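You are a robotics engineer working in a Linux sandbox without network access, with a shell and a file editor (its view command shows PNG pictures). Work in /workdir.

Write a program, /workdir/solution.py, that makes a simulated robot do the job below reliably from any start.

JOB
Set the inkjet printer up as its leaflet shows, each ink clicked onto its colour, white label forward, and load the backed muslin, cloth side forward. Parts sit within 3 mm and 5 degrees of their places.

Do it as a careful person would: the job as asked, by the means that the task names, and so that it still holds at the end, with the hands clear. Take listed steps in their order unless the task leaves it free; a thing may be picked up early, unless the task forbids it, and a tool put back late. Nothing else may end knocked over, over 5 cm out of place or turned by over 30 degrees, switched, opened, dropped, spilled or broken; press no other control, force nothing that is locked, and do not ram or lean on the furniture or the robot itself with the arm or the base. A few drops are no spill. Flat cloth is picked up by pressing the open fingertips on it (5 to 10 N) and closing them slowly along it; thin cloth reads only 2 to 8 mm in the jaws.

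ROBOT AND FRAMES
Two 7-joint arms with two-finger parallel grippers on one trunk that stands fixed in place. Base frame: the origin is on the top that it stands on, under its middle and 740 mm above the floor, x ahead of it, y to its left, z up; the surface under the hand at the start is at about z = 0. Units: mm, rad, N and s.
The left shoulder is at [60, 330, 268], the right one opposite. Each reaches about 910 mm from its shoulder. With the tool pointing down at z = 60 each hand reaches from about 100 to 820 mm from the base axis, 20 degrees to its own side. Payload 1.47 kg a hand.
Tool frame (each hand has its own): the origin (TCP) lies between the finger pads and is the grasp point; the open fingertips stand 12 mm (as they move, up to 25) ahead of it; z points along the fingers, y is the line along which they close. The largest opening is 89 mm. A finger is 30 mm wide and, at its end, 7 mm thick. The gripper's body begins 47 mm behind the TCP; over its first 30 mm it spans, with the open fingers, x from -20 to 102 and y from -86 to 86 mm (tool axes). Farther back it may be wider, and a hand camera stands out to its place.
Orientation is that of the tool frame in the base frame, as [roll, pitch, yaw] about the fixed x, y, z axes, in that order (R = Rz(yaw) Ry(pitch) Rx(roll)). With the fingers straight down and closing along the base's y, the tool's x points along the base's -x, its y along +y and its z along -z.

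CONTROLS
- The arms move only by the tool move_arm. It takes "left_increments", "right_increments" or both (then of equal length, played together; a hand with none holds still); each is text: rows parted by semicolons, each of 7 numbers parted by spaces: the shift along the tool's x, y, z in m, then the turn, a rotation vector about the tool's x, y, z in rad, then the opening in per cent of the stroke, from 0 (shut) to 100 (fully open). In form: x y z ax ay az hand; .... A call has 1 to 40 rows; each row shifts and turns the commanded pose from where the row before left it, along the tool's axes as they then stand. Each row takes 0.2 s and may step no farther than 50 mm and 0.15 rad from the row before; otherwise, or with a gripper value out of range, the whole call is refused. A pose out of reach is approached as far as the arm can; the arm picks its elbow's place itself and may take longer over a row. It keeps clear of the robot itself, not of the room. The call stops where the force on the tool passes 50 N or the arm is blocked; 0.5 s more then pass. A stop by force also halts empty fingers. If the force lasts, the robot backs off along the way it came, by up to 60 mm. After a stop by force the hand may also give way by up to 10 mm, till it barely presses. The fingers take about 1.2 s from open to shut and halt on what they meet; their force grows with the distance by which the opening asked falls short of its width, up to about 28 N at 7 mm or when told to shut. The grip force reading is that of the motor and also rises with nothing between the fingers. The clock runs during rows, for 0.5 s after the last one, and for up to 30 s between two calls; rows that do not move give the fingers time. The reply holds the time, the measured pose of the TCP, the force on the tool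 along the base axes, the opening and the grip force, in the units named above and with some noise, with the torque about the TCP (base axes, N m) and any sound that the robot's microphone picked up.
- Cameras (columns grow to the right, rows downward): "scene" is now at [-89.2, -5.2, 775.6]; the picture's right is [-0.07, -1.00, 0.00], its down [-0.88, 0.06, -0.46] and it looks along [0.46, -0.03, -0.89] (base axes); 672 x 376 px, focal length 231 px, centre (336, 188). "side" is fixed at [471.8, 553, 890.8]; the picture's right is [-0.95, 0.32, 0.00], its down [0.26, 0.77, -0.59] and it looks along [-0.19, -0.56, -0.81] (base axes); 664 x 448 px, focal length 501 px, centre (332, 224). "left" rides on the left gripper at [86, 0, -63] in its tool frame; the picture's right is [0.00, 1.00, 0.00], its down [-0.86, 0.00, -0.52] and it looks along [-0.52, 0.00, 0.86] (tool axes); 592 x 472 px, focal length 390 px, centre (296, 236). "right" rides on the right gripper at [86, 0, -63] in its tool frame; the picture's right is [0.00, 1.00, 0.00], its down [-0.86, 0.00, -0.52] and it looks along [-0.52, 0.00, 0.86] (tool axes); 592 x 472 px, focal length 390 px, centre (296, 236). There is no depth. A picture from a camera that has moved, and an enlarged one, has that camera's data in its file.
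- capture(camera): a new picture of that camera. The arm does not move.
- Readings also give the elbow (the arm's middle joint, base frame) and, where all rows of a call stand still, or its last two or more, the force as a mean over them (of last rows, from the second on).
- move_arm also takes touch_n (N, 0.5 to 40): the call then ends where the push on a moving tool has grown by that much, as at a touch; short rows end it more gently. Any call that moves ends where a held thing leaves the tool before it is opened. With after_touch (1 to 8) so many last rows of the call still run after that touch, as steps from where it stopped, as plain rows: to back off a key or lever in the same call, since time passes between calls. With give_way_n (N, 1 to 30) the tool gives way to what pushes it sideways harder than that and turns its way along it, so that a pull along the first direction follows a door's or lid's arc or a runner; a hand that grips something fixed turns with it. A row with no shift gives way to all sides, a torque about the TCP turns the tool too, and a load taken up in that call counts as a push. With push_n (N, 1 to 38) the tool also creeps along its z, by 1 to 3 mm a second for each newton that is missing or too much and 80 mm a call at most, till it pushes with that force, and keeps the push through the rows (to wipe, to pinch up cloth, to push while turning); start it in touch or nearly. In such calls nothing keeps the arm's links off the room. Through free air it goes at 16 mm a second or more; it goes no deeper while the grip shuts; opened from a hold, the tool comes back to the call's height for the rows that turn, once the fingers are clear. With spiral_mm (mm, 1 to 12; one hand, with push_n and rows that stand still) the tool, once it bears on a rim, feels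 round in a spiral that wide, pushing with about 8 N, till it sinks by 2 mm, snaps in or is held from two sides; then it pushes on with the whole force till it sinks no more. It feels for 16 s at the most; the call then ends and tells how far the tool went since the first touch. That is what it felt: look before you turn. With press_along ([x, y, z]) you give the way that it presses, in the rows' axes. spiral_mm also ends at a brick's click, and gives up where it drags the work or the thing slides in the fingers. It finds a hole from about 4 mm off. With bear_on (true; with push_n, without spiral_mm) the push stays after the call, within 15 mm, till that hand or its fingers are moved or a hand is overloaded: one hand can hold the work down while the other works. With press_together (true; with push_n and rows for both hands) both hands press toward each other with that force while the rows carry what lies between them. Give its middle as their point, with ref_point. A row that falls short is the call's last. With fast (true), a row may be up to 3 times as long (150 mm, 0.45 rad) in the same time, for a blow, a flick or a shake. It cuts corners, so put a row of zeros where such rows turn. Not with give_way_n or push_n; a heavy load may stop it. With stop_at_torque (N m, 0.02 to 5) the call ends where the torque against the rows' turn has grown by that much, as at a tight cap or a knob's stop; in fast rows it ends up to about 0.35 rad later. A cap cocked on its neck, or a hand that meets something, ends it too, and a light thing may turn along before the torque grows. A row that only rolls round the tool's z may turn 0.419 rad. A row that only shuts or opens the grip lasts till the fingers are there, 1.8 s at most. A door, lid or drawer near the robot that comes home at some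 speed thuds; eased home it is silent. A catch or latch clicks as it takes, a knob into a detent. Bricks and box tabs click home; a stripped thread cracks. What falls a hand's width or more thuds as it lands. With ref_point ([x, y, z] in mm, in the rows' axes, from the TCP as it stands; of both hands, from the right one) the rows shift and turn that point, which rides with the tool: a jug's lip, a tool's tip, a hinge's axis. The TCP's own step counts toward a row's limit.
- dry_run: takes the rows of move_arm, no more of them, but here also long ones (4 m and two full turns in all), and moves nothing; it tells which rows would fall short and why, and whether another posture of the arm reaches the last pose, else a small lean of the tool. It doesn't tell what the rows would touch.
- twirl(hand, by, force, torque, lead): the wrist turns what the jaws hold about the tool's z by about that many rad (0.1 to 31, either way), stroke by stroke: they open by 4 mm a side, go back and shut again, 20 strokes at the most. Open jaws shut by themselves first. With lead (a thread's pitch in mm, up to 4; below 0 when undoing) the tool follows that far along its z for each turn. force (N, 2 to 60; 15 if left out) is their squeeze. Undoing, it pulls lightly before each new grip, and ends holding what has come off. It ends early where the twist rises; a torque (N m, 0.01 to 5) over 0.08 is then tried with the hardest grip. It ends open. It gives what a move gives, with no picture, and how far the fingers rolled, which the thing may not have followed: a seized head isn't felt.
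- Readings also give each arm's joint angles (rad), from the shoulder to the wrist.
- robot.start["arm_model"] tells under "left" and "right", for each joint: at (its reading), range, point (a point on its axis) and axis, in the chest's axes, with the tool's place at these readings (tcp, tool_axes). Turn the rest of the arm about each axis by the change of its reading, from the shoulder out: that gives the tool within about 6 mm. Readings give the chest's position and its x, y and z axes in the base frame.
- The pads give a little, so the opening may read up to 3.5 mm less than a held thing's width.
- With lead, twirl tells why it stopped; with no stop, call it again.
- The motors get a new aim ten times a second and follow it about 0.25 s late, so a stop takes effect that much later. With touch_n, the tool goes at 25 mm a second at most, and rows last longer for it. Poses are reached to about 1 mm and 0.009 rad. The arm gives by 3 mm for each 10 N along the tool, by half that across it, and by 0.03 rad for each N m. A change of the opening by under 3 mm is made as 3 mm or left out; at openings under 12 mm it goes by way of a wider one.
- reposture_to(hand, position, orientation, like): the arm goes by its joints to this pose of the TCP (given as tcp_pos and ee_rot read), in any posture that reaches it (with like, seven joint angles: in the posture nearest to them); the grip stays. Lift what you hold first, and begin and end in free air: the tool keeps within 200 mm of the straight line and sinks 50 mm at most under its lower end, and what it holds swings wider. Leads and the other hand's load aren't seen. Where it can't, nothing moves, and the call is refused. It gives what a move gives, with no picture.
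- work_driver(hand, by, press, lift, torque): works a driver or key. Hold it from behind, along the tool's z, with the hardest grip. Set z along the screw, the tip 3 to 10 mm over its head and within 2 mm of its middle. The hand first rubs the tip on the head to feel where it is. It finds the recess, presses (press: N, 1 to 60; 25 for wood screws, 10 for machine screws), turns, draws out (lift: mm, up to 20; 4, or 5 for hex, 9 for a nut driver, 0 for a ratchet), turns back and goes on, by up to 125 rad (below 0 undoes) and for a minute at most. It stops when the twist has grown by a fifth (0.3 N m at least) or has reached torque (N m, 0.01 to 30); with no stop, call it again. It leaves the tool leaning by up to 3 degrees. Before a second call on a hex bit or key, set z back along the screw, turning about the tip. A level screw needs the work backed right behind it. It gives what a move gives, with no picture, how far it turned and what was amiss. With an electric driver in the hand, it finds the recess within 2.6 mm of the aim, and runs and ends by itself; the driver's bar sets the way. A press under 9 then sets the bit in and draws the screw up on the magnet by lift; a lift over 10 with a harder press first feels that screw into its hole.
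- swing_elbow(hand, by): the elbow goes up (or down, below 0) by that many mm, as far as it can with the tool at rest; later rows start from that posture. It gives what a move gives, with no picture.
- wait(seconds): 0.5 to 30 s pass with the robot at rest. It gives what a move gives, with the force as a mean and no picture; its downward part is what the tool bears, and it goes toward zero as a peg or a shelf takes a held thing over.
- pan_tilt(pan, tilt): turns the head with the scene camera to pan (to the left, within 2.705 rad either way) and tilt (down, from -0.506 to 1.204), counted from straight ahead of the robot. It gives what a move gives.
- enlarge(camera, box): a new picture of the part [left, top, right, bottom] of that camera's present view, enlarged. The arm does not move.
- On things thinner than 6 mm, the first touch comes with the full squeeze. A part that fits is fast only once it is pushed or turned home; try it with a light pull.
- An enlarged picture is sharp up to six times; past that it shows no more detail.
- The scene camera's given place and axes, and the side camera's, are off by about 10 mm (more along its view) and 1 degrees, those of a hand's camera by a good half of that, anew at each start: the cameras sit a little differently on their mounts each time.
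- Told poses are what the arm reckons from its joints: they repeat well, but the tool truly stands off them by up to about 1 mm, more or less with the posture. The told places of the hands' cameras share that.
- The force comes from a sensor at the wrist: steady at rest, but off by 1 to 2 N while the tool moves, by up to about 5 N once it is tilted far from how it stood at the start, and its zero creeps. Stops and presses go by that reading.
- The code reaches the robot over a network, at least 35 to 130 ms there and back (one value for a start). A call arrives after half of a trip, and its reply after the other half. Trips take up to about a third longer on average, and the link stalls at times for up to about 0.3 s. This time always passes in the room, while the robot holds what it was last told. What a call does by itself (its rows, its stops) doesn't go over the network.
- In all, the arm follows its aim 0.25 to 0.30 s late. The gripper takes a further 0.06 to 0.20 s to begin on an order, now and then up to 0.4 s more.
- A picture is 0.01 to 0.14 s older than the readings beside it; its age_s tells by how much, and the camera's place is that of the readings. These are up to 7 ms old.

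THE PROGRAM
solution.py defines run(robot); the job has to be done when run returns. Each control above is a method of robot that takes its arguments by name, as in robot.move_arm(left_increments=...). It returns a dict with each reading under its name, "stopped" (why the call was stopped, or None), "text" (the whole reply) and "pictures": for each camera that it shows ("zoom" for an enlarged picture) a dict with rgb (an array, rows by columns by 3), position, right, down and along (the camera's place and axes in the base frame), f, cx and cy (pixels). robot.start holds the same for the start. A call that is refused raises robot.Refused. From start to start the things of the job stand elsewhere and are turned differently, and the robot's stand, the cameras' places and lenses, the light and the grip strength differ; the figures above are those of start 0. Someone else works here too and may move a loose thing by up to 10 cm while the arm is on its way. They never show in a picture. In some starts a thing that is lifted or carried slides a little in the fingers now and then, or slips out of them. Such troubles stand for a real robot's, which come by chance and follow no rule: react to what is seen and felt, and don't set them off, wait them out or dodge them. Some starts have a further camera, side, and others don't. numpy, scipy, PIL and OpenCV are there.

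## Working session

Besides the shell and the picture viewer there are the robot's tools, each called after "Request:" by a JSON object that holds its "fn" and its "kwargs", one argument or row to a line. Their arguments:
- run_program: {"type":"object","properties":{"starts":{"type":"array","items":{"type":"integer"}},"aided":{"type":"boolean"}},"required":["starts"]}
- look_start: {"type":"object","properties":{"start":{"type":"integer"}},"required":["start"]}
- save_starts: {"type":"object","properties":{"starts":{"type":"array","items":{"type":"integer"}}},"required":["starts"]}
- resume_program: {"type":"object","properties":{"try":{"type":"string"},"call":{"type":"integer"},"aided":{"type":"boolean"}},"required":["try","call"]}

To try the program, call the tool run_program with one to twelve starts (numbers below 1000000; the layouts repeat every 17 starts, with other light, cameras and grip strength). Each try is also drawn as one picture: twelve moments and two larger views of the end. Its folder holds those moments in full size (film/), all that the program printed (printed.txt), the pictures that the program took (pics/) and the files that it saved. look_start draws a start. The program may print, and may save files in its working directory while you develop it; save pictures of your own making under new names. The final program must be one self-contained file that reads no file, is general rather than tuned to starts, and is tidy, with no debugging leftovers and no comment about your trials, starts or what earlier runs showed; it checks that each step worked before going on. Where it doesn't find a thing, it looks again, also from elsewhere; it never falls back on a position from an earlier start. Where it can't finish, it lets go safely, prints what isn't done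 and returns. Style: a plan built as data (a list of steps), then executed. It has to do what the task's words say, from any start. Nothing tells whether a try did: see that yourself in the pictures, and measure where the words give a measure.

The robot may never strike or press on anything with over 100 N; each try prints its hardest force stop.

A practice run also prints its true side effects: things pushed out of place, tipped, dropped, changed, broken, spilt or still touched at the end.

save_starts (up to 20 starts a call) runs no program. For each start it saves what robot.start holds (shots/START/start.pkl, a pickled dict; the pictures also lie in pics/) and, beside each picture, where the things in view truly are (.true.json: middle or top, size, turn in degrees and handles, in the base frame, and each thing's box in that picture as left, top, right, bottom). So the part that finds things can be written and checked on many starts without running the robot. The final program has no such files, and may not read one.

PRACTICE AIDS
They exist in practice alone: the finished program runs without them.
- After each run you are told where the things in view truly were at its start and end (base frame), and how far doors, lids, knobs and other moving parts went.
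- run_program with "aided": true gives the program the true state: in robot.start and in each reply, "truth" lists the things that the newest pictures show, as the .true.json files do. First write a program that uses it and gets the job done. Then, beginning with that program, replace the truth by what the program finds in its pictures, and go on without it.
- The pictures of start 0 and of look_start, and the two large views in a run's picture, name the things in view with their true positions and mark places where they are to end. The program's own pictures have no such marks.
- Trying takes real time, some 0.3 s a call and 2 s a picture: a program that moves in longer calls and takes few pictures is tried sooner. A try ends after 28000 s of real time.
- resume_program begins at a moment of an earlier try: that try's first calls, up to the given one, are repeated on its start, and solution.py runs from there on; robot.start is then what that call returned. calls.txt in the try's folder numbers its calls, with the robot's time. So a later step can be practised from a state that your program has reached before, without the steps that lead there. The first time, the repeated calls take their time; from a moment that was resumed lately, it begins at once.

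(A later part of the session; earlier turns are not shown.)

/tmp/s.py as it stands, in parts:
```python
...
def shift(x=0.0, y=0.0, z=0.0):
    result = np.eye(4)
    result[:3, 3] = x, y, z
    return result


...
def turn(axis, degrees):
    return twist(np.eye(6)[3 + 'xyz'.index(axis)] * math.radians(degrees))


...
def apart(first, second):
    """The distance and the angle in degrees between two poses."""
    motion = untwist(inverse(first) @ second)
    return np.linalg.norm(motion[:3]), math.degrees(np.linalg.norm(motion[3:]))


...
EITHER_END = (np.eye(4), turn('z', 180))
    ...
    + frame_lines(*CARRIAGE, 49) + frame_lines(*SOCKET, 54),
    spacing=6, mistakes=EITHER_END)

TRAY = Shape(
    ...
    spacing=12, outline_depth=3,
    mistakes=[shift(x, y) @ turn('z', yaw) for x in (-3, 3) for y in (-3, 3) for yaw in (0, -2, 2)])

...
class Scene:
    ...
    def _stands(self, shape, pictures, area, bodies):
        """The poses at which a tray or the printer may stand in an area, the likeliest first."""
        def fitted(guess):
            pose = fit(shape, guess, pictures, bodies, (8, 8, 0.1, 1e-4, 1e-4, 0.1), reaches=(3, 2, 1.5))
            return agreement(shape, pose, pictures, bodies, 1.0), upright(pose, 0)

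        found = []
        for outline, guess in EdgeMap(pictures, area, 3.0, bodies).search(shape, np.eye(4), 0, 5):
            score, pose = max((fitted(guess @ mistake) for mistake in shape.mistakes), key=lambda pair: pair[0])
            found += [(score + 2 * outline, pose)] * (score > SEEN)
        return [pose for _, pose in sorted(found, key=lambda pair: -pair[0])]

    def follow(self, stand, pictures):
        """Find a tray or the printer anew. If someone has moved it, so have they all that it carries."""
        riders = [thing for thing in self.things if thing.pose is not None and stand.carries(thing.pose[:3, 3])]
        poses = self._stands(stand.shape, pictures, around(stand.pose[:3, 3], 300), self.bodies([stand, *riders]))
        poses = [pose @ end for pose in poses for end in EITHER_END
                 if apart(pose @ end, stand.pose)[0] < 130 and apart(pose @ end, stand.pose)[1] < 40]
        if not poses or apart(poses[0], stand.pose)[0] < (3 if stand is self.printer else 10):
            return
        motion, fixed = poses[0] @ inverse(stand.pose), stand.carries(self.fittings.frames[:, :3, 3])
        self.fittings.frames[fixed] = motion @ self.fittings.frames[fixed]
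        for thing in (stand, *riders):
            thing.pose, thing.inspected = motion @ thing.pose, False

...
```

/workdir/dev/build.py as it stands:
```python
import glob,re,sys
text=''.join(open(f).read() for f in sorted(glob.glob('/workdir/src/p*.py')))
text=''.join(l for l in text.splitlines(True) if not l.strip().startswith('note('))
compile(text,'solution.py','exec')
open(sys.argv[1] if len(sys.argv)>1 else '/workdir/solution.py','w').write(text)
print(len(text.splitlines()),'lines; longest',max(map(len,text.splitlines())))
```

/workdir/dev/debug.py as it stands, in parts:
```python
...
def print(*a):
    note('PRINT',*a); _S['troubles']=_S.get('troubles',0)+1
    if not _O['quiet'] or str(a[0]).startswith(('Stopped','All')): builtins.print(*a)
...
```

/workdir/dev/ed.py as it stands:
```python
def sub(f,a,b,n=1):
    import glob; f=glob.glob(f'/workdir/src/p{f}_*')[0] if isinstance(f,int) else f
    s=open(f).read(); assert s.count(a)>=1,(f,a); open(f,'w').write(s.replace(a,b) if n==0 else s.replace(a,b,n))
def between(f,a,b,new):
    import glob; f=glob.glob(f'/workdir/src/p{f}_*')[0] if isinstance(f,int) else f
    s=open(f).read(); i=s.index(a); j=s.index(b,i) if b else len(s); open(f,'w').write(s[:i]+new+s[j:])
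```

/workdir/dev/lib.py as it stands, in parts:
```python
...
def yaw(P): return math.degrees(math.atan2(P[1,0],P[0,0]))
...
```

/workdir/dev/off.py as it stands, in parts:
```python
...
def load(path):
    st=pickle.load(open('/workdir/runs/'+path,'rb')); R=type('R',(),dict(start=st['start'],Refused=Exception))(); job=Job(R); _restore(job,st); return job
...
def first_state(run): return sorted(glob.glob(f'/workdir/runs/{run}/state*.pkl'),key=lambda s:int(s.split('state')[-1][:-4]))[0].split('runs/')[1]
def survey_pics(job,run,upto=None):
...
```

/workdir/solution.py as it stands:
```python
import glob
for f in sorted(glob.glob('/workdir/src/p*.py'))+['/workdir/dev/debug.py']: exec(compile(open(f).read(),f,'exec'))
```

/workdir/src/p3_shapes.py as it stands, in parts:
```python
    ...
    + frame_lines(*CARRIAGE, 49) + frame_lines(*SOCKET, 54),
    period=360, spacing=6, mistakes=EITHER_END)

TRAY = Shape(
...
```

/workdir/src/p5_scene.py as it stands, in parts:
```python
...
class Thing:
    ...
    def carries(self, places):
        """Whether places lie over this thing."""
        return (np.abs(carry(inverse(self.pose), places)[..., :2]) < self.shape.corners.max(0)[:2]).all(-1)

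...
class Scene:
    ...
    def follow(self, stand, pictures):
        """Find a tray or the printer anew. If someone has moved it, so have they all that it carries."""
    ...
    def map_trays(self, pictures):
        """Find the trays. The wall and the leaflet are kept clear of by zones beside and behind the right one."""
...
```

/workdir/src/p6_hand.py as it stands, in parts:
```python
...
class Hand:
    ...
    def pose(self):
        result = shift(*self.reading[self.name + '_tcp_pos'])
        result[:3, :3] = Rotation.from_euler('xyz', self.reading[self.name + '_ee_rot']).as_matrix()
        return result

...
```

Request:
{"fn": "run_program", "kwargs": {
  "starts": [23,27,28,29,31,32,17,18,21,24,25,26],
  "aided": true
}}

```text
start 23: the program ran to its end; ended at 98 s after 66 calls; force stops 0; side effects: none; picture: runs/030_start23/film.png
truly, at the start (base frame, mm): inkjet printer middle [257.0, -179.0, 48.0], turned -85.0 degrees; feed roller middle [390.0, -480.0, 22.0], turned -90.0 degrees; waste ink pad middle [320.0, -550.0, 28.0], turned -90.0 degrees; print head middle [300.0, -459.0, 17.0], turned -180.0 degrees; printer cover middle [227.0, 120.0, 16.0], turned -90.0 degrees; sheet support middle [390.0, 120.0, 59.0], turned -90.0 degrees; backed muslin sheet middle [342.0, 120.0, 80.0], turned -90.0 degrees; black ink cartridge middle [253.0, -410.0, 26.0], turned -90.0 degrees; grey ink cartridge middle [160.0, -433.0, 26.0], turned -2.0 degrees; blue ink cartridge middle [238.0, -525.0, 13.0], turned -28.0 degrees; pink ink cartridge middle [189.0, -565.0, 13.0], turned 0.0 degrees; yellow ink cartridge middle [188.0, -501.0, 13.0], turned 66.0 degrees; red ink cartridge middle [83.0, -616.0, 7.0], turned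 -102.0 degrees; green t-shirt middle [276.0, -762.0, 32.0], its own corners (two of the hem, then the upper outer ends) [[280.0, -841.0, 1.0], [272.0, -769.0, 1.0], [374.0, -713.0, 1.0], [199.0, -817.0, 1.0]], the middle of its top edge [298.0, -678.0, 5.0], 20% lying open; printer cover board middle [285.0, 120.0, 17.0], turned -90.0 degrees; ink tank board middle [285.0, -480.0, 15.0], turned -90.0 degrees
truly, at the end (base frame, mm): inkjet printer middle [257.0, -179.0, 48.0], turned -85.0 degrees; feed roller middle [390.0, -480.0, 22.0], turned -90.0 degrees; waste ink pad middle [320.0, -550.0, 28.0], turned -90.0 degrees; print head middle [300.0, -459.0, 17.0], turned -180.0 degrees; printer cover middle [227.0, 120.0, 16.0], turned -90.0 degrees; sheet support middle [390.0, 120.0, 59.0], turned -90.0 degrees; backed muslin sheet middle [342.0, 120.0, 80.0], turned -90.0 degrees; black ink cartridge middle [253.0, -410.0, 26.0], turned -90.0 degrees; grey ink cartridge middle [160.0, -433.0, 26.0], turned -2.0 degrees; blue ink cartridge middle [238.0, -525.0, 13.0], turned -28.0 degrees; pink ink cartridge middle [189.0, -565.0, 13.0], turned 0.0 degrees; yellow ink cartridge middle [188.0, -501.0, 13.0], turned 66.0 degrees; red ink cartridge middle [83.0, -616.0, 7.0], turned -102.0 degrees; printer cover board middle [285.0, 120.0, 17.0], turned -90.0 degrees
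CRASH     ~~~~~~~~~~~~^^^^^^^^^^^^^^^^^^^^^^^^^^^^^^^^^^^^^^^^
  File "/workdir/src/p5_scene.py", line 108, in _stands
    found += [(score + 2 * outline, pose)] * (score > SEEN)
             ~~~~~~~~~~~~~~~~~~~~~~~~~~~~~~^~~~~~~~~~~~~~~~
TypeError: can't multiply sequence by non-int of type 'numpy.bool'

start 27: the program ran to its end; ended at 85 s after 59 calls; force stops 0; side effects: none; picture: runs/030_start27/film.png
truly, at the start (base frame, mm): inkjet printer middle [267.0, 31.0, 48.0], turned 165.0 degrees; feed roller middle [393.0, -270.0, 22.0], turned -89.0 degrees; waste ink pad middle [325.0, -341.0, 28.0], turned -88.0 degrees; print head middle [322.0, -232.0, 17.0], turned -88.0 degrees; printer cover middle [227.0, 320.0, 16.0], turned -90.0 degrees; sheet support middle [390.0, 320.0, 59.0], turned -90.0 degrees; backed muslin sheet middle [342.0, 320.0, 80.0], turned -90.0 degrees; black ink cartridge middle [254.0, -203.0, 26.0], turned -88.0 degrees; grey ink cartridge middle [44.0, -194.0, 7.0], turned -3.0 degrees; blue ink cartridge middle [256.0, -273.0, 26.0], turned -88.0 degrees; pink ink cartridge middle [265.0, -345.0, 13.0], turned 44.0 degrees; yellow ink cartridge middle [195.0, -242.0, 13.0], turned 46.0 degrees; red ink cartridge middle [200.0, -364.0, 13.0], turned -13.0 degrees; printer leaflet middle [554.0, -311.0, 133.0], turned -90.0 degrees; ink tank board middle [288.0, -272.0, 15.0], turned -88.0 degrees; green t-shirt middle [276.0, -562.0, 32.0], its own corners (two of the hem, then the upper outer ends) [[281.0, -641.0, 1.0], [272.0, -569.0, 1.0], [374.0, -513.0, 1.0], [199.0, -617.0, 1.0]], the middle of its top edge [298.0, -478.0, 5.0], 20% lying open
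truly, at the end (base frame, mm): inkjet printer middle [267.0, 31.0, 48.0], turned 165.0 degrees; feed roller middle [393.0, -270.0, 22.0], turned -89.0 degrees; waste ink pad middle [325.0, -341.0, 28.0], turned -88.0 degrees; print head middle [322.0, -232.0, 17.0], turned -88.0 degrees; printer cover middle [227.0, 320.0, 16.0], turned -90.0 degrees; sheet support middle [390.0, 320.0, 59.0], turned -90.0 degrees; backed muslin sheet middle [342.0, 320.0, 80.0], turned -90.0 degrees; black ink cartridge middle [254.0, -203.0, 26.0], turned -88.0 degrees; grey ink cartridge middle [44.0, -194.0, 7.0], turned -3.0 degrees; blue ink cartridge middle [256.0, -273.0, 26.0], turned -88.0 degrees; pink ink cartridge middle [265.0, -345.0, 13.0], turned 44.0 degrees; yellow ink cartridge middle [195.0, -242.0, 13.0], turned 46.0 degrees; red ink cartridge middle [200.0, -364.0, 13.0], turned -13.0 degrees; ink tank board middle [288.0, -272.0, 15.0], turned -88.0 degrees; printer cover board middle [285.0, 320.0, 17.0], turned -90.0 degrees
CRASH     ~~~~~~~~~~~~^^^^^^^^^^^^^^^^^^^^^^^^^^^^^^^^^^^^^^^^
  File "/workdir/src/p5_scene.py", line 108, in _stands
    found += [(score + 2 * outline, pose)] * (score > SEEN)
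             ~~~~~~~~~~~~~~~~~~~~~~~~~~~~~~^~~~~~~~~~~~~~~~
TypeError: can't multiply sequence by non-int of type 'numpy.bool'

start 28: the program ran to its end; ended at 94 s after 63 calls; force stops 0; side effects: none; picture: runs/030_start28/film.png
truly, at the start (base frame, mm): inkjet printer middle [225.0, 28.0, 48.0], turned -93.0 degrees; feed roller middle [390.0, -280.0, 22.0], turned -90.0 degrees; waste ink pad middle [255.0, -432.0, 22.0], turned 173.0 degrees; print head middle [320.0, -240.0, 17.0], turned -90.0 degrees; printer cover middle [227.0, 320.0, 16.0], turned -90.0 degrees; sheet support middle [390.0, 320.0, 59.0], turned -90.0 degrees; backed muslin sheet middle [342.0, 320.0, 80.0], turned -90.0 degrees; black ink cartridge middle [216.0, -203.0, 13.0], turned -51.0 degrees; grey ink cartridge middle [239.0, -346.0, 13.0], turned 121.0 degrees; blue ink cartridge middle [238.0, -257.0, 13.0], turned 84.0 degrees; pink ink cartridge middle [108.0, -456.0, 7.0], turned 111.0 degrees; yellow ink cartridge middle [195.0, -461.0, 7.0], turned 96.0 degrees; red ink cartridge middle [194.0, -333.0, 13.0], turned 10.0 degrees; green t-shirt middle [276.0, -562.0, 32.0], its own corners (two of the hem, then the upper outer ends) [[280.0, -641.0, 1.0], [272.0, -569.0, 1.0], [374.0, -513.0, 1.0], [199.0, -617.0, 1.0]], the middle of its top edge [298.0, -478.0, 5.0], 20% lying open
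truly, at the end (base frame, mm): inkjet printer middle [225.0, 28.0, 48.0], turned -93.0 degrees; feed roller middle [390.0, -280.0, 22.0], turned -90.0 degrees; waste ink pad middle [255.0, -432.0, 22.0], turned 173.0 degrees; print head middle [320.0, -240.0, 17.0], turned -90.0 degrees; printer cover middle [227.0, 320.0, 16.0], turned -90.0 degrees; sheet support middle [390.0, 320.0, 59.0], turned -90.0 degrees; backed muslin sheet middle [342.0, 320.0, 80.0], turned -90.0 degrees; black ink cartridge middle [216.0, -203.0, 13.0], turned -51.0 degrees; grey ink cartridge middle [239.0, -346.0, 13.0], turned 121.0 degrees; blue ink cartridge middle [238.0, -257.0, 13.0], turned 84.0 degrees; pink ink cartridge middle [108.0, -456.0, 7.0], turned 111.0 degrees; yellow ink cartridge middle [195.0, -461.0, 7.0], turned 96.0 degrees; red ink cartridge middle [194.0, -333.0, 13.0], turned 10.0 degrees; ink tank board middle [285.0, -280.0, 15.0], turned -90.0 degrees; printer cover board middle [285.0, 320.0, 17.0], turned -90.0 degrees
CRASH     ~~~~~~~~~~~~^^^^^^^^^^^^^^^^^^^^^^^^^^^^^^^^^^^^^^^^
  File "/workdir/src/p5_scene.py", line 108, in _stands
    found += [(score + 2 * outline, pose)] * (score > SEEN)
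             ~~~~~~~~~~~~~~~~~~~~~~~~~~~~~~^~~~~~~~~~~~~~~~
TypeError: can't multiply sequence by non-int of type 'numpy.bool'

start 29: the program ran to its end; ended at 88 s after 60 calls; force stops 0; side effects: none; picture: runs/030_start29/film.png
truly, at the start (base frame, mm): inkjet printer middle [292.0, -23.0, 48.0], turned -93.0 degrees; feed roller middle [440.0, -330.0, 22.0], turned -90.0 degrees; waste ink pad middle [238.0, -329.0, 28.0], turned -29.0 degrees; print head middle [370.0, -290.0, 17.0], turned -90.0 degrees; printer cover middle [277.0, 270.0, 16.0], turned -90.0 degrees; sheet support middle [440.0, 270.0, 59.0], turned -90.0 degrees; backed muslin sheet middle [392.0, 270.0, 80.0], turned -90.0 degrees; black ink cartridge middle [303.0, -260.0, 26.0], turned -90.0 degrees; grey ink cartridge middle [144.0, -244.0, 7.0], turned -178.0 degrees; blue ink cartridge middle [303.0, -330.0, 26.0], turned -90.0 degrees; pink ink cartridge middle [79.0, -435.0, 7.0], turned 11.0 degrees; yellow ink cartridge middle [287.0, -406.0, 13.0], turned 65.0 degrees; red ink cartridge middle [239.0, -252.0, 13.0], turned 37.0 degrees; ink tank board middle [335.0, -330.0, 15.0], turned -90.0 degrees; printer leaflet middle [613.0, -366.0, 133.0], turned -89.0 degrees; green t-shirt middle [326.0, -612.0, 32.0], its own corners (two of the hem, then the upper outer ends) [[331.0, -691.0, 1.0], [322.0, -619.0, 1.0], [424.0, -562.0, 1.0], [249.0, -667.0, 1.0]], the middle of its top edge [348.0, -528.0, 5.0], 20% lying open
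truly, at the end (base frame, mm): inkjet printer middle [292.0, -23.0, 48.0], turned -93.0 degrees; feed roller middle [440.0, -330.0, 22.0], turned -90.0 degrees; waste ink pad middle [238.0, -329.0, 28.0], turned -29.0 degrees; print head middle [370.0, -290.0, 17.0], turned -90.0 degrees; printer cover middle [277.0, 270.0, 16.0], turned -90.0 degrees; sheet support middle [440.0, 270.0, 59.0], turned -90.0 degrees; backed muslin sheet middle [392.0, 270.0, 80.0], turned -90.0 degrees; black ink cartridge middle [303.0, -260.0, 26.0], turned -90.0 degrees; grey ink cartridge middle [144.0, -244.0, 7.0], turned -178.0 degrees; blue ink cartridge middle [303.0, -330.0, 26.0], turned -90.0 degrees; pink ink cartridge middle [79.0, -435.0, 7.0], turned 11.0 degrees; yellow ink cartridge middle [287.0, -406.0, 13.0], turned 65.0 degrees; red ink cartridge middle [239.0, -252.0, 13.0], turned 37.0 degrees; printer cover board middle [335.0, 270.0, 17.0], turned -90.0 degrees; ink tank board middle [335.0, -330.0, 15.0], turned -90.0 degrees
CRASH     ~~~~~~~~~~~~^^^^^^^^^^^^^^^^^^^^^^^^^^^^^^^^^^^^^^^^
  File "/workdir/src/p5_scene.py", line 108, in _stands
    found += [(score + 2 * outline, pose)] * (score > SEEN)
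             ~~~~~~~~~~~~~~~~~~~~~~~~~~~~~~^~~~~~~~~~~~~~~~
TypeError: can't multiply sequence by non-int of type 'numpy.bool'

start 31: the program ran to its end; ended at 93 s after 62 calls; force stops 0; side effects: none; picture: runs/030_start31/film.png
truly, at the start (base frame, mm): inkjet printer middle [269.0, -14.0, 48.0], turned 159.0 degrees; feed roller middle [443.0, -324.0, 22.0], turned -91.0 degrees; waste ink pad middle [372.0, -393.0, 28.0], turned -91.0 degrees; print head middle [374.0, -283.0, 17.0], turned -91.0 degrees; printer cover middle [277.0, 270.0, 16.0], turned -90.0 degrees; sheet support middle [440.0, 270.0, 59.0], turned -90.0 degrees; backed muslin sheet middle [392.0, 270.0, 80.0], turned -90.0 degrees; black ink cartridge middle [308.0, -251.0, 26.0], turned -91.0 degrees; grey ink cartridge middle [155.0, -411.0, 7.0], turned -176.0 degrees; blue ink cartridge middle [307.0, -289.0, 13.0], turned 79.0 degrees; pink ink cartridge middle [234.0, -345.0, 13.0], turned 63.0 degrees; yellow ink cartridge middle [242.0, -267.0, 13.0], turned 98.0 degrees; red ink cartridge middle [263.0, -521.0, 7.0], turned 107.0 degrees; green t-shirt middle [326.0, -612.0, 32.0], its own corners (two of the hem, then the upper outer ends) [[331.0, -691.0, 1.0], [322.0, -619.0, 1.0], [424.0, -562.0, 1.0], [249.0, -667.0, 1.0]], the middle of its top edge [348.0, -528.0, 5.0], 20% lying open; printer leaflet middle [620.0, -349.0, 133.0], turned -90.0 degrees; ink tank board middle [338.0, -322.0, 15.0], turned -91.0 degrees
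truly, at the end (base frame, mm): inkjet printer middle [269.0, -14.0, 48.0], turned 159.0 degrees; feed roller middle [443.0, -324.0, 22.0], turned -91.0 degrees; waste ink pad middle [372.0, -393.0, 28.0], turned -91.0 degrees; print head middle [374.0, -283.0, 17.0], turned -91.0 degrees; printer cover middle [277.0, 270.0, 16.0], turned -90.0 degrees; sheet support middle [440.0, 270.0, 59.0], turned -90.0 degrees; backed muslin sheet middle [392.0, 270.0, 80.0], turned -90.0 degrees; black ink cartridge middle [308.0, -251.0, 26.0], turned -91.0 degrees; grey ink cartridge middle [155.0, -411.0, 7.0], turned -176.0 degrees; blue ink cartridge middle [307.0, -289.0, 13.0], turned 79.0 degrees; pink ink cartridge middle [234.0, -345.0, 13.0], turned 63.0 degrees; yellow ink cartridge middle [242.0, -267.0, 13.0], turned 98.0 degrees; red ink cartridge middle [263.0, -521.0, 7.0], turned 107.0 degrees; printer cover board middle [335.0, 270.0, 17.0], turned -90.0 degrees
CRASH     ~~~~~~~~~~~~^^^^^^^^^^^^^^^^^^^^^^^^^^^^^^^^^^^^^^^^
  File "/workdir/src/p5_scene.py", line 108, in _stands
    found += [(score + 2 * outline, pose)] * (score > SEEN)
             ~~~~~~~~~~~~~~~~~~~~~~~~~~~~~~^~~~~~~~~~~~~~~~
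TypeError: can't multiply sequence by non-int of type 'numpy.bool'

start 32: the program ran to its end; ended at 92 s after 64 calls; force stops 0; side effects: none; picture: runs/030_start32/film.png
truly, at the start (base frame, mm): inkjet printer middle [291.0, -38.0, 48.0], turned -92.0 degrees; feed roller middle [390.0, -330.0, 22.0], turned -90.0 degrees; waste ink pad middle [320.0, -400.0, 28.0], turned -90.0 degrees; print head middle [320.0, -290.0, 17.0], turned -90.0 degrees; printer cover middle [227.0, 270.0, 16.0], turned -90.0 degrees; sheet support middle [390.0, 270.0, 59.0], turned -90.0 degrees; backed muslin sheet middle [342.0, 270.0, 80.0], turned -90.0 degrees; black ink cartridge middle [253.0, -260.0, 26.0], turned -90.0 degrees; grey ink cartridge middle [185.0, -260.0, 26.0], turned -90.0 degrees; blue ink cartridge middle [244.0, -352.0, 13.0], turned -47.0 degrees; pink ink cartridge middle [91.0, -445.0, 7.0], turned -144.0 degrees; yellow ink cartridge middle [226.0, -418.0, 13.0], turned 88.0 degrees; red ink cartridge middle [184.0, -501.0, 7.0], turned 91.0 degrees; green t-shirt middle [276.0, -612.0, 32.0], its own corners (two of the hem, then the upper outer ends) [[281.0, -691.0, 1.0], [272.0, -619.0, 1.0], [374.0, -563.0, 1.0], [199.0, -667.0, 1.0]], the middle of its top edge [298.0, -528.0, 5.0], 20% lying open; printer leaflet middle [559.0, -313.0, 133.0], turned -86.0 degrees
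truly, at the end (base frame, mm): inkjet printer middle [291.0, -38.0, 48.0], turned -92.0 degrees; feed roller middle [390.0, -330.0, 22.0], turned -90.0 degrees; waste ink pad middle [320.0, -400.0, 28.0], turned -90.0 degrees; print head middle [320.0, -290.0, 17.0], turned -90.0 degrees; printer cover middle [227.0, 270.0, 16.0], turned -90.0 degrees; sheet support middle [390.0, 270.0, 59.0], turned -90.0 degrees; backed muslin sheet middle [342.0, 270.0, 80.0], turned -90.0 degrees; black ink cartridge middle [253.0, -260.0, 26.0], turned -90.0 degrees; grey ink cartridge middle [185.0, -260.0, 26.0], turned -90.0 degrees; blue ink cartridge middle [244.0, -352.0, 13.0], turned -47.0 degrees; pink ink cartridge middle [91.0, -445.0, 7.0], turned -144.0 degrees; yellow ink cartridge middle [226.0, -418.0, 13.0], turned 88.0 degrees; red ink cartridge middle [184.0, -501.0, 7.0], turned 91.0 degrees; ink tank board middle [285.0, -330.0, 15.0], turned -90.0 degrees; printer cover board middle [285.0, 270.0, 17.0], turned -90.0 degrees
CRASH     ~~~~~~~~~~~~^^^^^^^^^^^^^^^^^^^^^^^^^^^^^^^^^^^^^^^^
  File "/workdir/src/p5_scene.py", line 108, in _stands
    found += [(score + 2 * outline, pose)] * (score > SEEN)
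             ~~~~~~~~~~~~~~~~~~~~~~~~~~~~~~^~~~~~~~~~~~~~~~
TypeError: can't multiply sequence by non-int of type 'numpy.bool'

start 17: the program ran to its end; ended at 92 s after 65 calls; force stops 0; side effects: none; picture: runs/030_start17/film.png
truly, at the start (base frame, mm): inkjet printer middle [305.0, -24.0, 48.0], turned 2.0 degrees; feed roller middle [436.0, -333.0, 22.0], turned -95.0 degrees; waste ink pad middle [154.0, -418.0, 22.0], turned -153.0 degrees; print head middle [371.0, -287.0, 17.0], turned -95.0 degrees; printer cover middle [282.0, 264.0, 16.0], turned -91.0 degrees; sheet support middle [445.0, 261.0, 59.0], turned -91.0 degrees; backed muslin sheet middle [397.0, 262.0, 80.0], turned -91.0 degrees; black ink cartridge middle [306.0, -252.0, 26.0], turned -95.0 degrees; grey ink cartridge middle [239.0, -246.0, 26.0], turned -95.0 degrees; blue ink cartridge middle [291.0, -282.0, 13.0], turned 62.0 degrees; pink ink cartridge middle [254.0, -473.0, 7.0], turned -66.0 degrees; yellow ink cartridge middle [294.0, -391.0, 26.0], turned -95.0 degrees; red ink cartridge middle [222.0, -373.0, 13.0], turned 95.0 degrees; green t-shirt middle [326.0, -612.0, 32.0], its own corners (two of the hem, then the upper outer ends) [[331.0, -691.0, 1.0], [322.0, -619.0, 1.0], [424.0, -562.0, 1.0], [249.0, -667.0, 1.0]], the middle of its top edge [348.0, -528.0, 5.0], 20% lying open; printer cover board middle [340.0, 263.0, 17.0], turned -91.0 degrees; printer leaflet middle [605.0, -342.0, 133.0], turned -90.0 degrees
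truly, at the end (base frame, mm): inkjet printer middle [305.0, -24.0, 48.0], turned 2.0 degrees; feed roller middle [436.0, -333.0, 22.0], turned -95.0 degrees; waste ink pad middle [154.0, -418.0, 22.0], turned -153.0 degrees; print head middle [371.0, -287.0, 17.0], turned -95.0 degrees; printer cover middle [282.0, 264.0, 16.0], turned -91.0 degrees; sheet support middle [445.0, 261.0, 59.0], turned -91.0 degrees; backed muslin sheet middle [397.0, 262.0, 80.0], turned -91.0 degrees; black ink cartridge middle [306.0, -252.0, 26.0], turned -95.0 degrees; grey ink cartridge middle [239.0, -246.0, 26.0], turned -95.0 degrees; blue ink cartridge middle [291.0, -282.0, 13.0], turned 62.0 degrees; pink ink cartridge middle [254.0, -473.0, 7.0], turned -66.0 degrees; yellow ink cartridge middle [294.0, -391.0, 26.0], turned -95.0 degrees; red ink cartridge middle [222.0, -373.0, 13.0], turned 95.0 degrees; printer cover board middle [340.0, 263.0, 17.0], turned -91.0 degrees; ink tank board middle [332.0, -324.0, 15.0], turned -95.0 degrees
CRASH     ~~~~~~~~~~~~^^^^^^^^^^^^^^^^^^^^^^^^^^^^^^^^^^^^^^^^
  File "/workdir/src/p5_scene.py", line 108, in _stands
    found += [(score + 2 * outline, pose)] * (score > SEEN)
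             ~~~~~~~~~~~~~~~~~~~~~~~~~~~~~~^~~~~~~~~~~~~~~~
TypeError: can't multiply sequence by non-int of type 'numpy.bool'

start 18: the program ran to its end; ended at 91 s after 60 calls; force stops 0; side effects: none; picture: runs/030_start18/film.png
truly, at the start (base frame, mm): inkjet printer middle [280.0, 166.0, 48.0], turned -90.0 degrees; feed roller middle [444.0, -126.0, 22.0], turned -89.0 degrees; waste ink pad middle [247.0, -130.0, 28.0], turned -8.0 degrees; print head middle [374.0, -88.0, 17.0], turned -89.0 degrees; printer cover middle [277.0, 470.0, 16.0], turned -90.0 degrees; sheet support middle [440.0, 470.0, 59.0], turned -90.0 degrees; backed muslin sheet middle [392.0, 470.0, 80.0], turned -90.0 degrees; black ink cartridge middle [306.0, -59.0, 26.0], turned -89.0 degrees; grey ink cartridge middle [170.0, -52.0, 7.0], turned -56.0 degrees; blue ink cartridge middle [308.0, -129.0, 26.0], turned -89.0 degrees; pink ink cartridge middle [121.0, -213.0, 7.0], turned 129.0 degrees; yellow ink cartridge middle [351.0, -209.0, 13.0], turned 19.0 degrees; red ink cartridge middle [239.0, -198.0, 13.0], turned 87.0 degrees; ink tank board middle [340.0, -129.0, 15.0], turned -89.0 degrees; printer leaflet middle [615.0, -152.0, 133.0], turned -90.0 degrees; printer cover board middle [335.0, 470.0, 17.0], turned -90.0 degrees
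truly, at the end (base frame, mm): inkjet printer middle [280.0, 166.0, 48.0], turned -90.0 degrees; feed roller middle [444.0, -126.0, 22.0], turned -89.0 degrees; waste ink pad middle [247.0, -130.0, 28.0], turned -8.0 degrees; print head middle [374.0, -88.0, 17.0], turned -89.0 degrees; printer cover middle [277.0, 470.0, 16.0], turned -90.0 degrees; sheet support middle [440.0, 470.0, 59.0], turned -90.0 degrees; backed muslin sheet middle [392.0, 470.0, 80.0], turned -90.0 degrees; black ink cartridge middle [306.0, -59.0, 26.0], turned -89.0 degrees; grey ink cartridge middle [170.0, -52.0, 7.0], turned -56.0 degrees; blue ink cartridge middle [308.0, -129.0, 26.0], turned -89.0 degrees; pink ink cartridge middle [121.0, -213.0, 7.0], turned 129.0 degrees; yellow ink cartridge middle [351.0, -209.0, 13.0], turned 19.0 degrees; red ink cartridge middle [239.0, -198.0, 13.0], turned 87.0 degrees; printer cover board middle [335.0, 470.0, 17.0], turned -90.0 degrees; ink tank board middle [340.0, -129.0, 15.0], turned -89.0 degrees
CRASH     ~~~~~~~~~~~~^^^^^^^^^^^^^^^^^^^^^^^^^^^^^^^^^^^^^^^^
  File "/workdir/src/p5_scene.py", line 108, in _stands
    found += [(score + 2 * outline, pose)] * (score > SEEN)
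             ~~~~~~~~~~~~~~~~~~~~~~~~~~~~~~^~~~~~~~~~~~~~~~
TypeError: can't multiply sequence by non-int of type 'numpy.bool'

start 21: the program ran to its end; ended at 92 s after 62 calls; force stops 0; side effects: none; picture: runs/030_start21/film.png
truly, at the start (base frame, mm): inkjet printer middle [338.0, -40.0, 48.0], turned -88.0 degrees; feed roller middle [440.0, -330.0, 22.0], turned -90.0 degrees; waste ink pad middle [369.0, -421.0, 28.0], turned -139.0 degrees; print head middle [370.0, -290.0, 17.0], turned -90.0 degrees; printer cover middle [278.0, 268.0, 16.0], turned -89.0 degrees; sheet support middle [441.0, 270.0, 59.0], turned -89.0 degrees; backed muslin sheet middle [394.0, 269.0, 80.0], turned -89.0 degrees; black ink cartridge middle [313.0, -250.0, 13.0], turned -157.0 degrees; grey ink cartridge middle [233.0, -288.0, 13.0], turned -72.0 degrees; blue ink cartridge middle [303.0, -330.0, 26.0], turned -90.0 degrees; pink ink cartridge middle [109.0, -503.0, 7.0], turned -44.0 degrees; yellow ink cartridge middle [280.0, -429.0, 13.0], turned 103.0 degrees; red ink cartridge middle [232.0, -395.0, 13.0], turned 21.0 degrees; printer leaflet middle [590.0, -351.0, 133.0], turned -89.0 degrees; ink tank board middle [335.0, -330.0, 15.0], turned -90.0 degrees; green t-shirt middle [326.0, -612.0, 32.0], its own corners (two of the hem, then the upper outer ends) [[331.0, -691.0, 1.0], [322.0, -619.0, 1.0], [424.0, -562.0, 1.0], [249.0, -667.0, 1.0]], the middle of its top edge [348.0, -528.0, 5.0], 20% lying open
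truly, at the end (base frame, mm): inkjet printer middle [338.0, -40.0, 48.0], turned -88.0 degrees; feed roller middle [440.0, -330.0, 22.0], turned -90.0 degrees; waste ink pad middle [369.0, -421.0, 28.0], turned -139.0 degrees; print head middle [370.0, -290.0, 17.0], turned -90.0 degrees; printer cover middle [278.0, 268.0, 16.0], turned -89.0 degrees; sheet support middle [441.0, 270.0, 59.0], turned -89.0 degrees; backed muslin sheet middle [394.0, 269.0, 80.0], turned -89.0 degrees; black ink cartridge middle [313.0, -250.0, 13.0], turned -157.0 degrees; grey ink cartridge middle [233.0, -288.0, 13.0], turned -72.0 degrees; blue ink cartridge middle [303.0, -330.0, 26.0], turned -90.0 degrees; pink ink cartridge middle [109.0, -503.0, 7.0], turned -44.0 degrees; yellow ink cartridge middle [280.0, -429.0, 13.0], turned 103.0 degrees; red ink cartridge middle [232.0, -395.0, 13.0], turned 21.0 degrees; ink tank board middle [335.0, -330.0, 15.0], turned -90.0 degrees; printer cover board middle [336.0, 269.0, 17.0], turned -89.0 degrees
CRASH     ~~~~~~~~~~~~^^^^^^^^^^^^^^^^^^^^^^^^^^^^^^^^^^^^^^^^
  File "/workdir/src/p5_scene.py", line 108, in _stands
    found += [(score + 2 * outline, pose)] * (score > SEEN)
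             ~~~~~~~~~~~~~~~~~~~~~~~~~~~~~~^~~~~~~~~~~~~~~~
TypeError: can't multiply sequence by non-int of type 'numpy.bool'

start 24: the program ran to its end; ended at 89 s after 61 calls; force stops 0; side effects: none; picture: runs/030_start24/film.png
truly, at the start (base frame, mm): inkjet printer middle [311.0, 148.0, 48.0], turned -174.0 degrees; feed roller middle [460.0, -130.0, 22.0], turned -90.0 degrees; waste ink pad middle [202.0, -295.0, 22.0], turned -94.0 degrees; print head middle [390.0, -90.0, 17.0], turned -90.0 degrees; printer cover middle [285.0, 453.0, 16.0], turned -82.0 degrees; sheet support middle [446.0, 475.0, 59.0], turned -82.0 degrees; backed muslin sheet middle [399.0, 469.0, 80.0], turned -82.0 degrees; black ink cartridge middle [338.0, -67.0, 13.0], turned -9.0 degrees; grey ink cartridge middle [77.0, -183.0, 7.0], turned -35.0 degrees; blue ink cartridge middle [323.0, -130.0, 26.0], turned -90.0 degrees; pink ink cartridge middle [293.0, -170.0, 13.0], turned 30.0 degrees; yellow ink cartridge middle [365.0, -222.0, 13.0], turned 0.0 degrees; red ink cartridge middle [88.0, -54.0, 7.0], turned 130.0 degrees; ink tank board middle [355.0, -130.0, 15.0], turned -90.0 degrees; printer leaflet middle [609.0, -150.0, 133.0], turned -91.0 degrees; printer cover board middle [342.0, 461.0, 17.0], turned -82.0 degrees
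truly, at the end (base frame, mm): inkjet printer middle [311.0, 148.0, 48.0], turned -174.0 degrees; feed roller middle [460.0, -130.0, 22.0], turned -90.0 degrees; waste ink pad middle [202.0, -295.0, 22.0], turned -94.0 degrees; print head middle [390.0, -90.0, 17.0], turned -90.0 degrees; printer cover middle [285.0, 453.0, 16.0], turned -82.0 degrees; sheet support middle [446.0, 475.0, 59.0], turned -82.0 degrees; backed muslin sheet middle [399.0, 469.0, 80.0], turned -82.0 degrees; black ink cartridge middle [338.0, -67.0, 13.0], turned -9.0 degrees; grey ink cartridge middle [77.0, -183.0, 7.0], turned -35.0 degrees; blue ink cartridge middle [323.0, -130.0, 26.0], turned -90.0 degrees; pink ink cartridge middle [293.0, -170.0, 13.0], turned 30.0 degrees; yellow ink cartridge middle [365.0, -222.0, 13.0], turned 0.0 degrees; red ink cartridge middle [88.0, -54.0, 7.0], turned 130.0 degrees; ink tank board middle [355.0, -130.0, 15.0], turned -90.0 degrees; printer cover board middle [342.0, 461.0, 17.0], turned -82.0 degrees
CRASH     ~~~~~~~~~~~~^^^^^^^^^^^^^^^^^^^^^^^^^^^^^^^^^^^^^^^^
  File "/workdir/src/p5_scene.py", line 108, in _stands
    found += [(score + 2 * outline, pose)] * (score > SEEN)
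             ~~~~~~~~~~~~~~~~~~~~~~~~~~~~~~^~~~~~~~~~~~~~~~
TypeError: can't multiply sequence by non-int of type 'numpy.bool'

start 25: the program ran to its end; ended at 91 s after 61 calls; force stops 0; side effects: none; picture: runs/030_start25/film.png
truly, at the start (base frame, mm): inkjet printer middle [269.0, 112.0, 48.0], turned -89.0 degrees; feed roller middle [390.0, -180.0, 22.0], turned -90.0 degrees; waste ink pad middle [298.0, -263.0, 28.0], turned -169.0 degrees; print head middle [320.0, -140.0, 17.0], turned -90.0 degrees; printer cover middle [227.0, 420.0, 16.0], turned -90.0 degrees; sheet support middle [390.0, 420.0, 59.0], turned -90.0 degrees; backed muslin sheet middle [342.0, 420.0, 80.0], turned -90.0 degrees; black ink cartridge middle [253.0, -110.0, 26.0], turned -90.0 degrees; grey ink cartridge middle [237.0, -267.0, 13.0], turned 76.0 degrees; blue ink cartridge middle [253.0, -180.0, 26.0], turned -90.0 degrees; pink ink cartridge middle [179.0, -270.0, 13.0], turned -140.0 degrees; yellow ink cartridge middle [18.0, -213.0, 7.0], turned 34.0 degrees; red ink cartridge middle [178.0, -113.0, 13.0], turned 134.0 degrees; printer leaflet middle [548.0, -186.0, 133.0], turned -87.0 degrees; ink tank board middle [285.0, -180.0, 15.0], turned -90.0 degrees; printer cover board middle [285.0, 420.0, 17.0], turned -90.0 degrees
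truly, at the end (base frame, mm): inkjet printer middle [269.0, 112.0, 48.0], turned -89.0 degrees; feed roller middle [390.0, -180.0, 22.0], turned -90.0 degrees; waste ink pad middle [298.0, -263.0, 28.0], turned -169.0 degrees; print head middle [320.0, -140.0, 17.0], turned -90.0 degrees; printer cover middle [227.0, 420.0, 16.0], turned -90.0 degrees; sheet support middle [390.0, 420.0, 59.0], turned -90.0 degrees; backed muslin sheet middle [342.0, 420.0, 80.0], turned -90.0 degrees; black ink cartridge middle [253.0, -110.0, 26.0], turned -90.0 degrees; grey ink cartridge middle [237.0, -267.0, 13.0], turned 76.0 degrees; blue ink cartridge middle [253.0, -180.0, 26.0], turned -90.0 degrees; pink ink cartridge middle [179.0, -270.0, 13.0], turned -140.0 degrees; yellow ink cartridge middle [18.0, -213.0, 7.0], turned 34.0 degrees; red ink cartridge middle [178.0, -113.0, 13.0], turned 134.0 degrees; printer cover board middle [285.0, 420.0, 17.0], turned -90.0 degrees; ink tank board middle [285.0, -180.0, 15.0], turned -90.0 degrees
CRASH     ~~~~~~~~~~~~^^^^^^^^^^^^^^^^^^^^^^^^^^^^^^^^^^^^^^^^
  File "/workdir/src/p5_scene.py", line 108, in _stands
    found += [(score + 2 * outline, pose)] * (score > SEEN)
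             ~~~~~~~~~~~~~~~~~~~~~~~~~~~~~~^~~~~~~~~~~~~~~~
TypeError: can't multiply sequence by non-int of type 'numpy.bool'

start 26: the program ran to its end; ended at 92 s after 61 calls; force stops 0; side effects: none; picture: runs/030_start26/film.png
truly, at the start (base frame, mm): inkjet printer middle [322.0, 155.0, 48.0], turned 11.0 degrees; feed roller middle [440.0, -130.0, 22.0], turned -90.0 degrees; waste ink pad middle [370.0, -200.0, 28.0], turned -90.0 degrees; print head middle [384.0, -100.0, 17.0], turned 88.0 degrees; printer cover middle [285.0, 441.0, 16.0], turned -93.0 degrees; sheet support middle [448.0, 432.0, 59.0], turned -93.0 degrees; backed muslin sheet middle [400.0, 435.0, 80.0], turned -93.0 degrees; black ink cartridge middle [303.0, -60.0, 26.0], turned -90.0 degrees; grey ink cartridge middle [263.0, -299.0, 7.0], turned -84.0 degrees; blue ink cartridge middle [306.0, -101.0, 13.0], turned 41.0 degrees; pink ink cartridge middle [81.0, -220.0, 7.0], turned 59.0 degrees; yellow ink cartridge middle [238.0, -210.0, 13.0], turned 41.0 degrees; red ink cartridge middle [239.0, -107.0, 13.0], turned 71.0 degrees; printer leaflet middle [603.0, -161.0, 133.0], turned -89.0 degrees; ink tank board middle [335.0, -130.0, 15.0], turned -90.0 degrees; printer cover board middle [343.0, 438.0, 17.0], turned -93.0 degrees
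truly, at the end (base frame, mm): inkjet printer middle [322.0, 155.0, 48.0], turned 11.0 degrees; feed roller middle [440.0, -130.0, 22.0], turned -90.0 degrees; waste ink pad middle [370.0, -200.0, 28.0], turned -90.0 degrees; print head middle [384.0, -100.0, 17.0], turned 88.0 degrees; printer cover middle [285.0, 441.0, 16.0], turned -93.0 degrees; sheet support middle [448.0, 432.0, 59.0], turned -93.0 degrees; backed muslin sheet middle [400.0, 435.0, 80.0], turned -93.0 degrees; black ink cartridge middle [303.0, -60.0, 26.0], turned -90.0 degrees; grey ink cartridge middle [263.0, -299.0, 7.0], turned -84.0 degrees; blue ink cartridge middle [306.0, -101.0, 13.0], turned 41.0 degrees; pink ink cartridge middle [81.0, -220.0, 7.0], turned 59.0 degrees; yellow ink cartridge middle [238.0, -210.0, 13.0], turned 41.0 degrees; red ink cartridge middle [239.0, -107.0, 13.0], turned 71.0 degrees; ink tank board middle [335.0, -130.0, 15.0], turned -90.0 degrees; printer cover board middle [343.0, 438.0, 17.0], turned -93.0 degrees
CRASH     ~~~~~~~~~~~~^^^^^^^^^^^^^^^^^^^^^^^^^^^^^^^^^^^^^^^^
  File "/workdir/src/p5_scene.py", line 108, in _stands
    found += [(score + 2 * outline, pose)] * (score > SEEN)
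             ~~~~~~~~~~~~~~~~~~~~~~~~~~~~~~^~~~~~~~~~~~~~~~
TypeError: can't multiply sequence by non-int of type 'numpy.bool'
```

```bash
cd /workdir && python3 - <<'E'
exec(open('/workdir/dev/ed.py').read())
sub(5,"            found += [(score + 2 * outline, pose)] * (score > SEEN)\n","            if score > SEEN:\n                found.append((score + 2 * outline, pose))\n")
E
cat > dev/t_tray.py <<'E'
exec(open('/workdir/dev/off.py').read())
for run in sys.argv[1:]:
    job=load(first_state(run)); sc=job.scene; pics=survey_pics(job,run); keep=[t.pose for t in sc.things]
    for t in sc.things: t.pose=None
    t0=time.time(); ok=sc.map_trays(pics[:-4]); out=f'{run} {ok} {time.time()-t0:.0f}s '+' '.join(f'({t.pose[0,3]:.0f},{t.pose[1,3]:.0f},{yaw(t.pose):.1f})' for t in sc.trays)
    for t,p in zip(sc.things,keep): t.pose=p
    for st in (sc.trays[1],sc.printer):
        P=st.pose; m=shift(60,-45)
        for t in [st]+[t for t in sc.things if t.pose is not None and st.carries(t.pose[:3,3])]: t.pose=m@t.pose
        sc.follow(st,pics[:3] if st is not sc.printer else pics[8:12]); out+=f' follow {np.round(apart(P,st.pose),1)}'
    print(out,flush=True)
E
export OMP_NUM_THREADS=1 OPENBLAS_NUM_THREADS=1; (python3 dev/t_tray.py 027_start{20,27,29,31} > /tmp/a.txt 2>&1 & python3 dev/t_tray.py 027_start{30,32,33} > /tmp/b.txt 2>&1; wait); cat /tmp/a.txt /tmp/b.txt; python3 -m pyflakes --version
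```

```text
027_start20 True 7s (335,-128,89.6) (332,473,91.6) follow [5.5 2. ] follow [0.1 0. ]
027_start27 True 7s (287,-278,91.4) (287,322,88.9) follow [2.5 1.2] follow [0. 0.]
027_start29 True 7s (336,-327,90.0) (336,269,90.1) follow [4.2 0.2] follow [2.6 0. ]
027_start31 True 7s (339,-323,88.6) (335,270,90.1) follow [4.  1.3] follow [0.1 0. ]
027_start30 True 6s (336,-380,89.9) (336,221,90.0) follow [2.9 0.4] follow [3.1 0. ]
027_start32 True 7s (285,-328,89.3) (285,270,89.8) follow [3.6 0.2] follow [0. 0.]
027_start33 True 6s (333,-332,89.9) (333,270,89.9) follow [0.2 0.2] follow [31.1  0. ]
python3.13: No module named pyflakes
```

```bash
cd /workdir && python3 - <<'E'
exec(open('/workdir/dev/ed.py').read())
sub(5,"            score, pose = max((fitted(guess @ mistake) for mistake in shape.mistakes), key=lambda pair: pair[0])\n","""            score, pose = fitted(guess)
            for mistake in 2 * shape.mistakes:
                score, pose = max((score, pose), fitted(pose @ mistake), key=lambda pair: pair[0])
""")
sub(3,"mistakes=[shift(x, y) @ turn('z', yaw) for x in (-3, 3) for y in (-3, 3) for yaw in (0, -2, 2)])","mistakes=[mistake for s in (-1, 1) for mistake in (shift(5 * s), shift(y=5 * s), turn('z', 2 * s))])")
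sub(3,"spacing=6, mistakes=EITHER_END)","spacing=6,\n    mistakes=[shift(y=y) @ turn('z', 180) for y in (0, -34)] + [shift(x, y) for x, y in ((-4, 0), (4, 0), (0, -4), (0, 4))])")
sub(3,"period=360, spacing=6,\n","period=360, spacing=6,\n")
sub(5,"for pose in poses for end in EITHER_END\n","for pose in poses for end in EITHER_END[:360 // stand.shape.period]\n")
E
export OMP_NUM_THREADS=1 OPENBLAS_NUM_THREADS=1; (python3 dev/t_tray.py 027_start{20,27,29,31} > /tmp/a.txt 2>&1 & python3 dev/t_tray.py 027_start{30,32,33} > /tmp/b.txt 2>&1; wait); cat /tmp/a.txt /tmp/b.txt
cat > dev/lint.py <<'E'
# undefined / unused global names in the built program
import ast,builtins,sys,re
src=open(sys.argv[1]).read(); tree=ast.parse(src); stores=set(dir(builtins)); loads=set()
for n in ast.walk(tree):
    if isinstance(n,ast.Name): (loads if isinstance(n.ctx,ast.Load) else stores).add(n.id)
    elif isinstance(n,(ast.FunctionDef,ast.ClassDef)): stores.add(n.name)
    elif isinstance(n,ast.arg): stores.add(n.arg)
    elif isinstance(n,ast.alias): stores.add(n.asname or n.name)
    elif isinstance(n,ast.ExceptHandler) and n.name: stores.add(n.name)
    elif isinstance(n,ast.Attribute): loads.add('.'+n.attr)
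print('undefined',sorted(l for l in loads if l[0]!='.' and l not in stores))
print('unused',sorted(s for s in stores-set(dir(builtins)) if s not in loads and '.'+s not in loads))
own={n.name for n in ast.walk(tree) if isinstance(n,ast.FunctionDef)}|{n.attr for n in ast.walk(tree) if isinstance(n,ast.Attribute) and isinstance(n.ctx,ast.Store)}|stores
print('attrs?',sorted({a for a in re.findall(r'\b(?:self|hand|scene|thing|step|move|shape|observer|arm)\.(\w+)',src)}-own))
E
python3 dev/build.py /tmp/s.py; python3 dev/lint.py /tmp/s.py
```

```text
027_start20 True 8s (335,-129,89.9) (334,470,90.1) follow [0.8 0.6] follow [0.1 0. ]
027_start27 True 7s (287,-273,91.4) (285,320,90.1) follow [7.1 0.2] follow [0. 0.]
027_start29 True 7s (336,-332,90.0) (337,267,88.9) follow [2.6 1.1] follow [0.2 0. ]
027_start31 True 8s (337,-320,87.2) (331,270,90.1) follow [4.5 0.1] follow [0.1 0. ]
027_start30 True 7s (336,-380,90.0) (337,219,88.8) follow [7.4 0.8] follow [0.2 0. ]
027_start32 True 7s (285,-326,90.1) (285,271,90.0) follow [1.5 0. ] follow [0. 0.]
027_start33 True 7s (333,-332,90.1) (334,262,89.6) follow [7.2 0.5] follow [0.3 0. ]
1978 lines; longest 152
undefined []
unused ['_', '__add__', '__init__', '__post_init__', 'run']
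attrs? []
```

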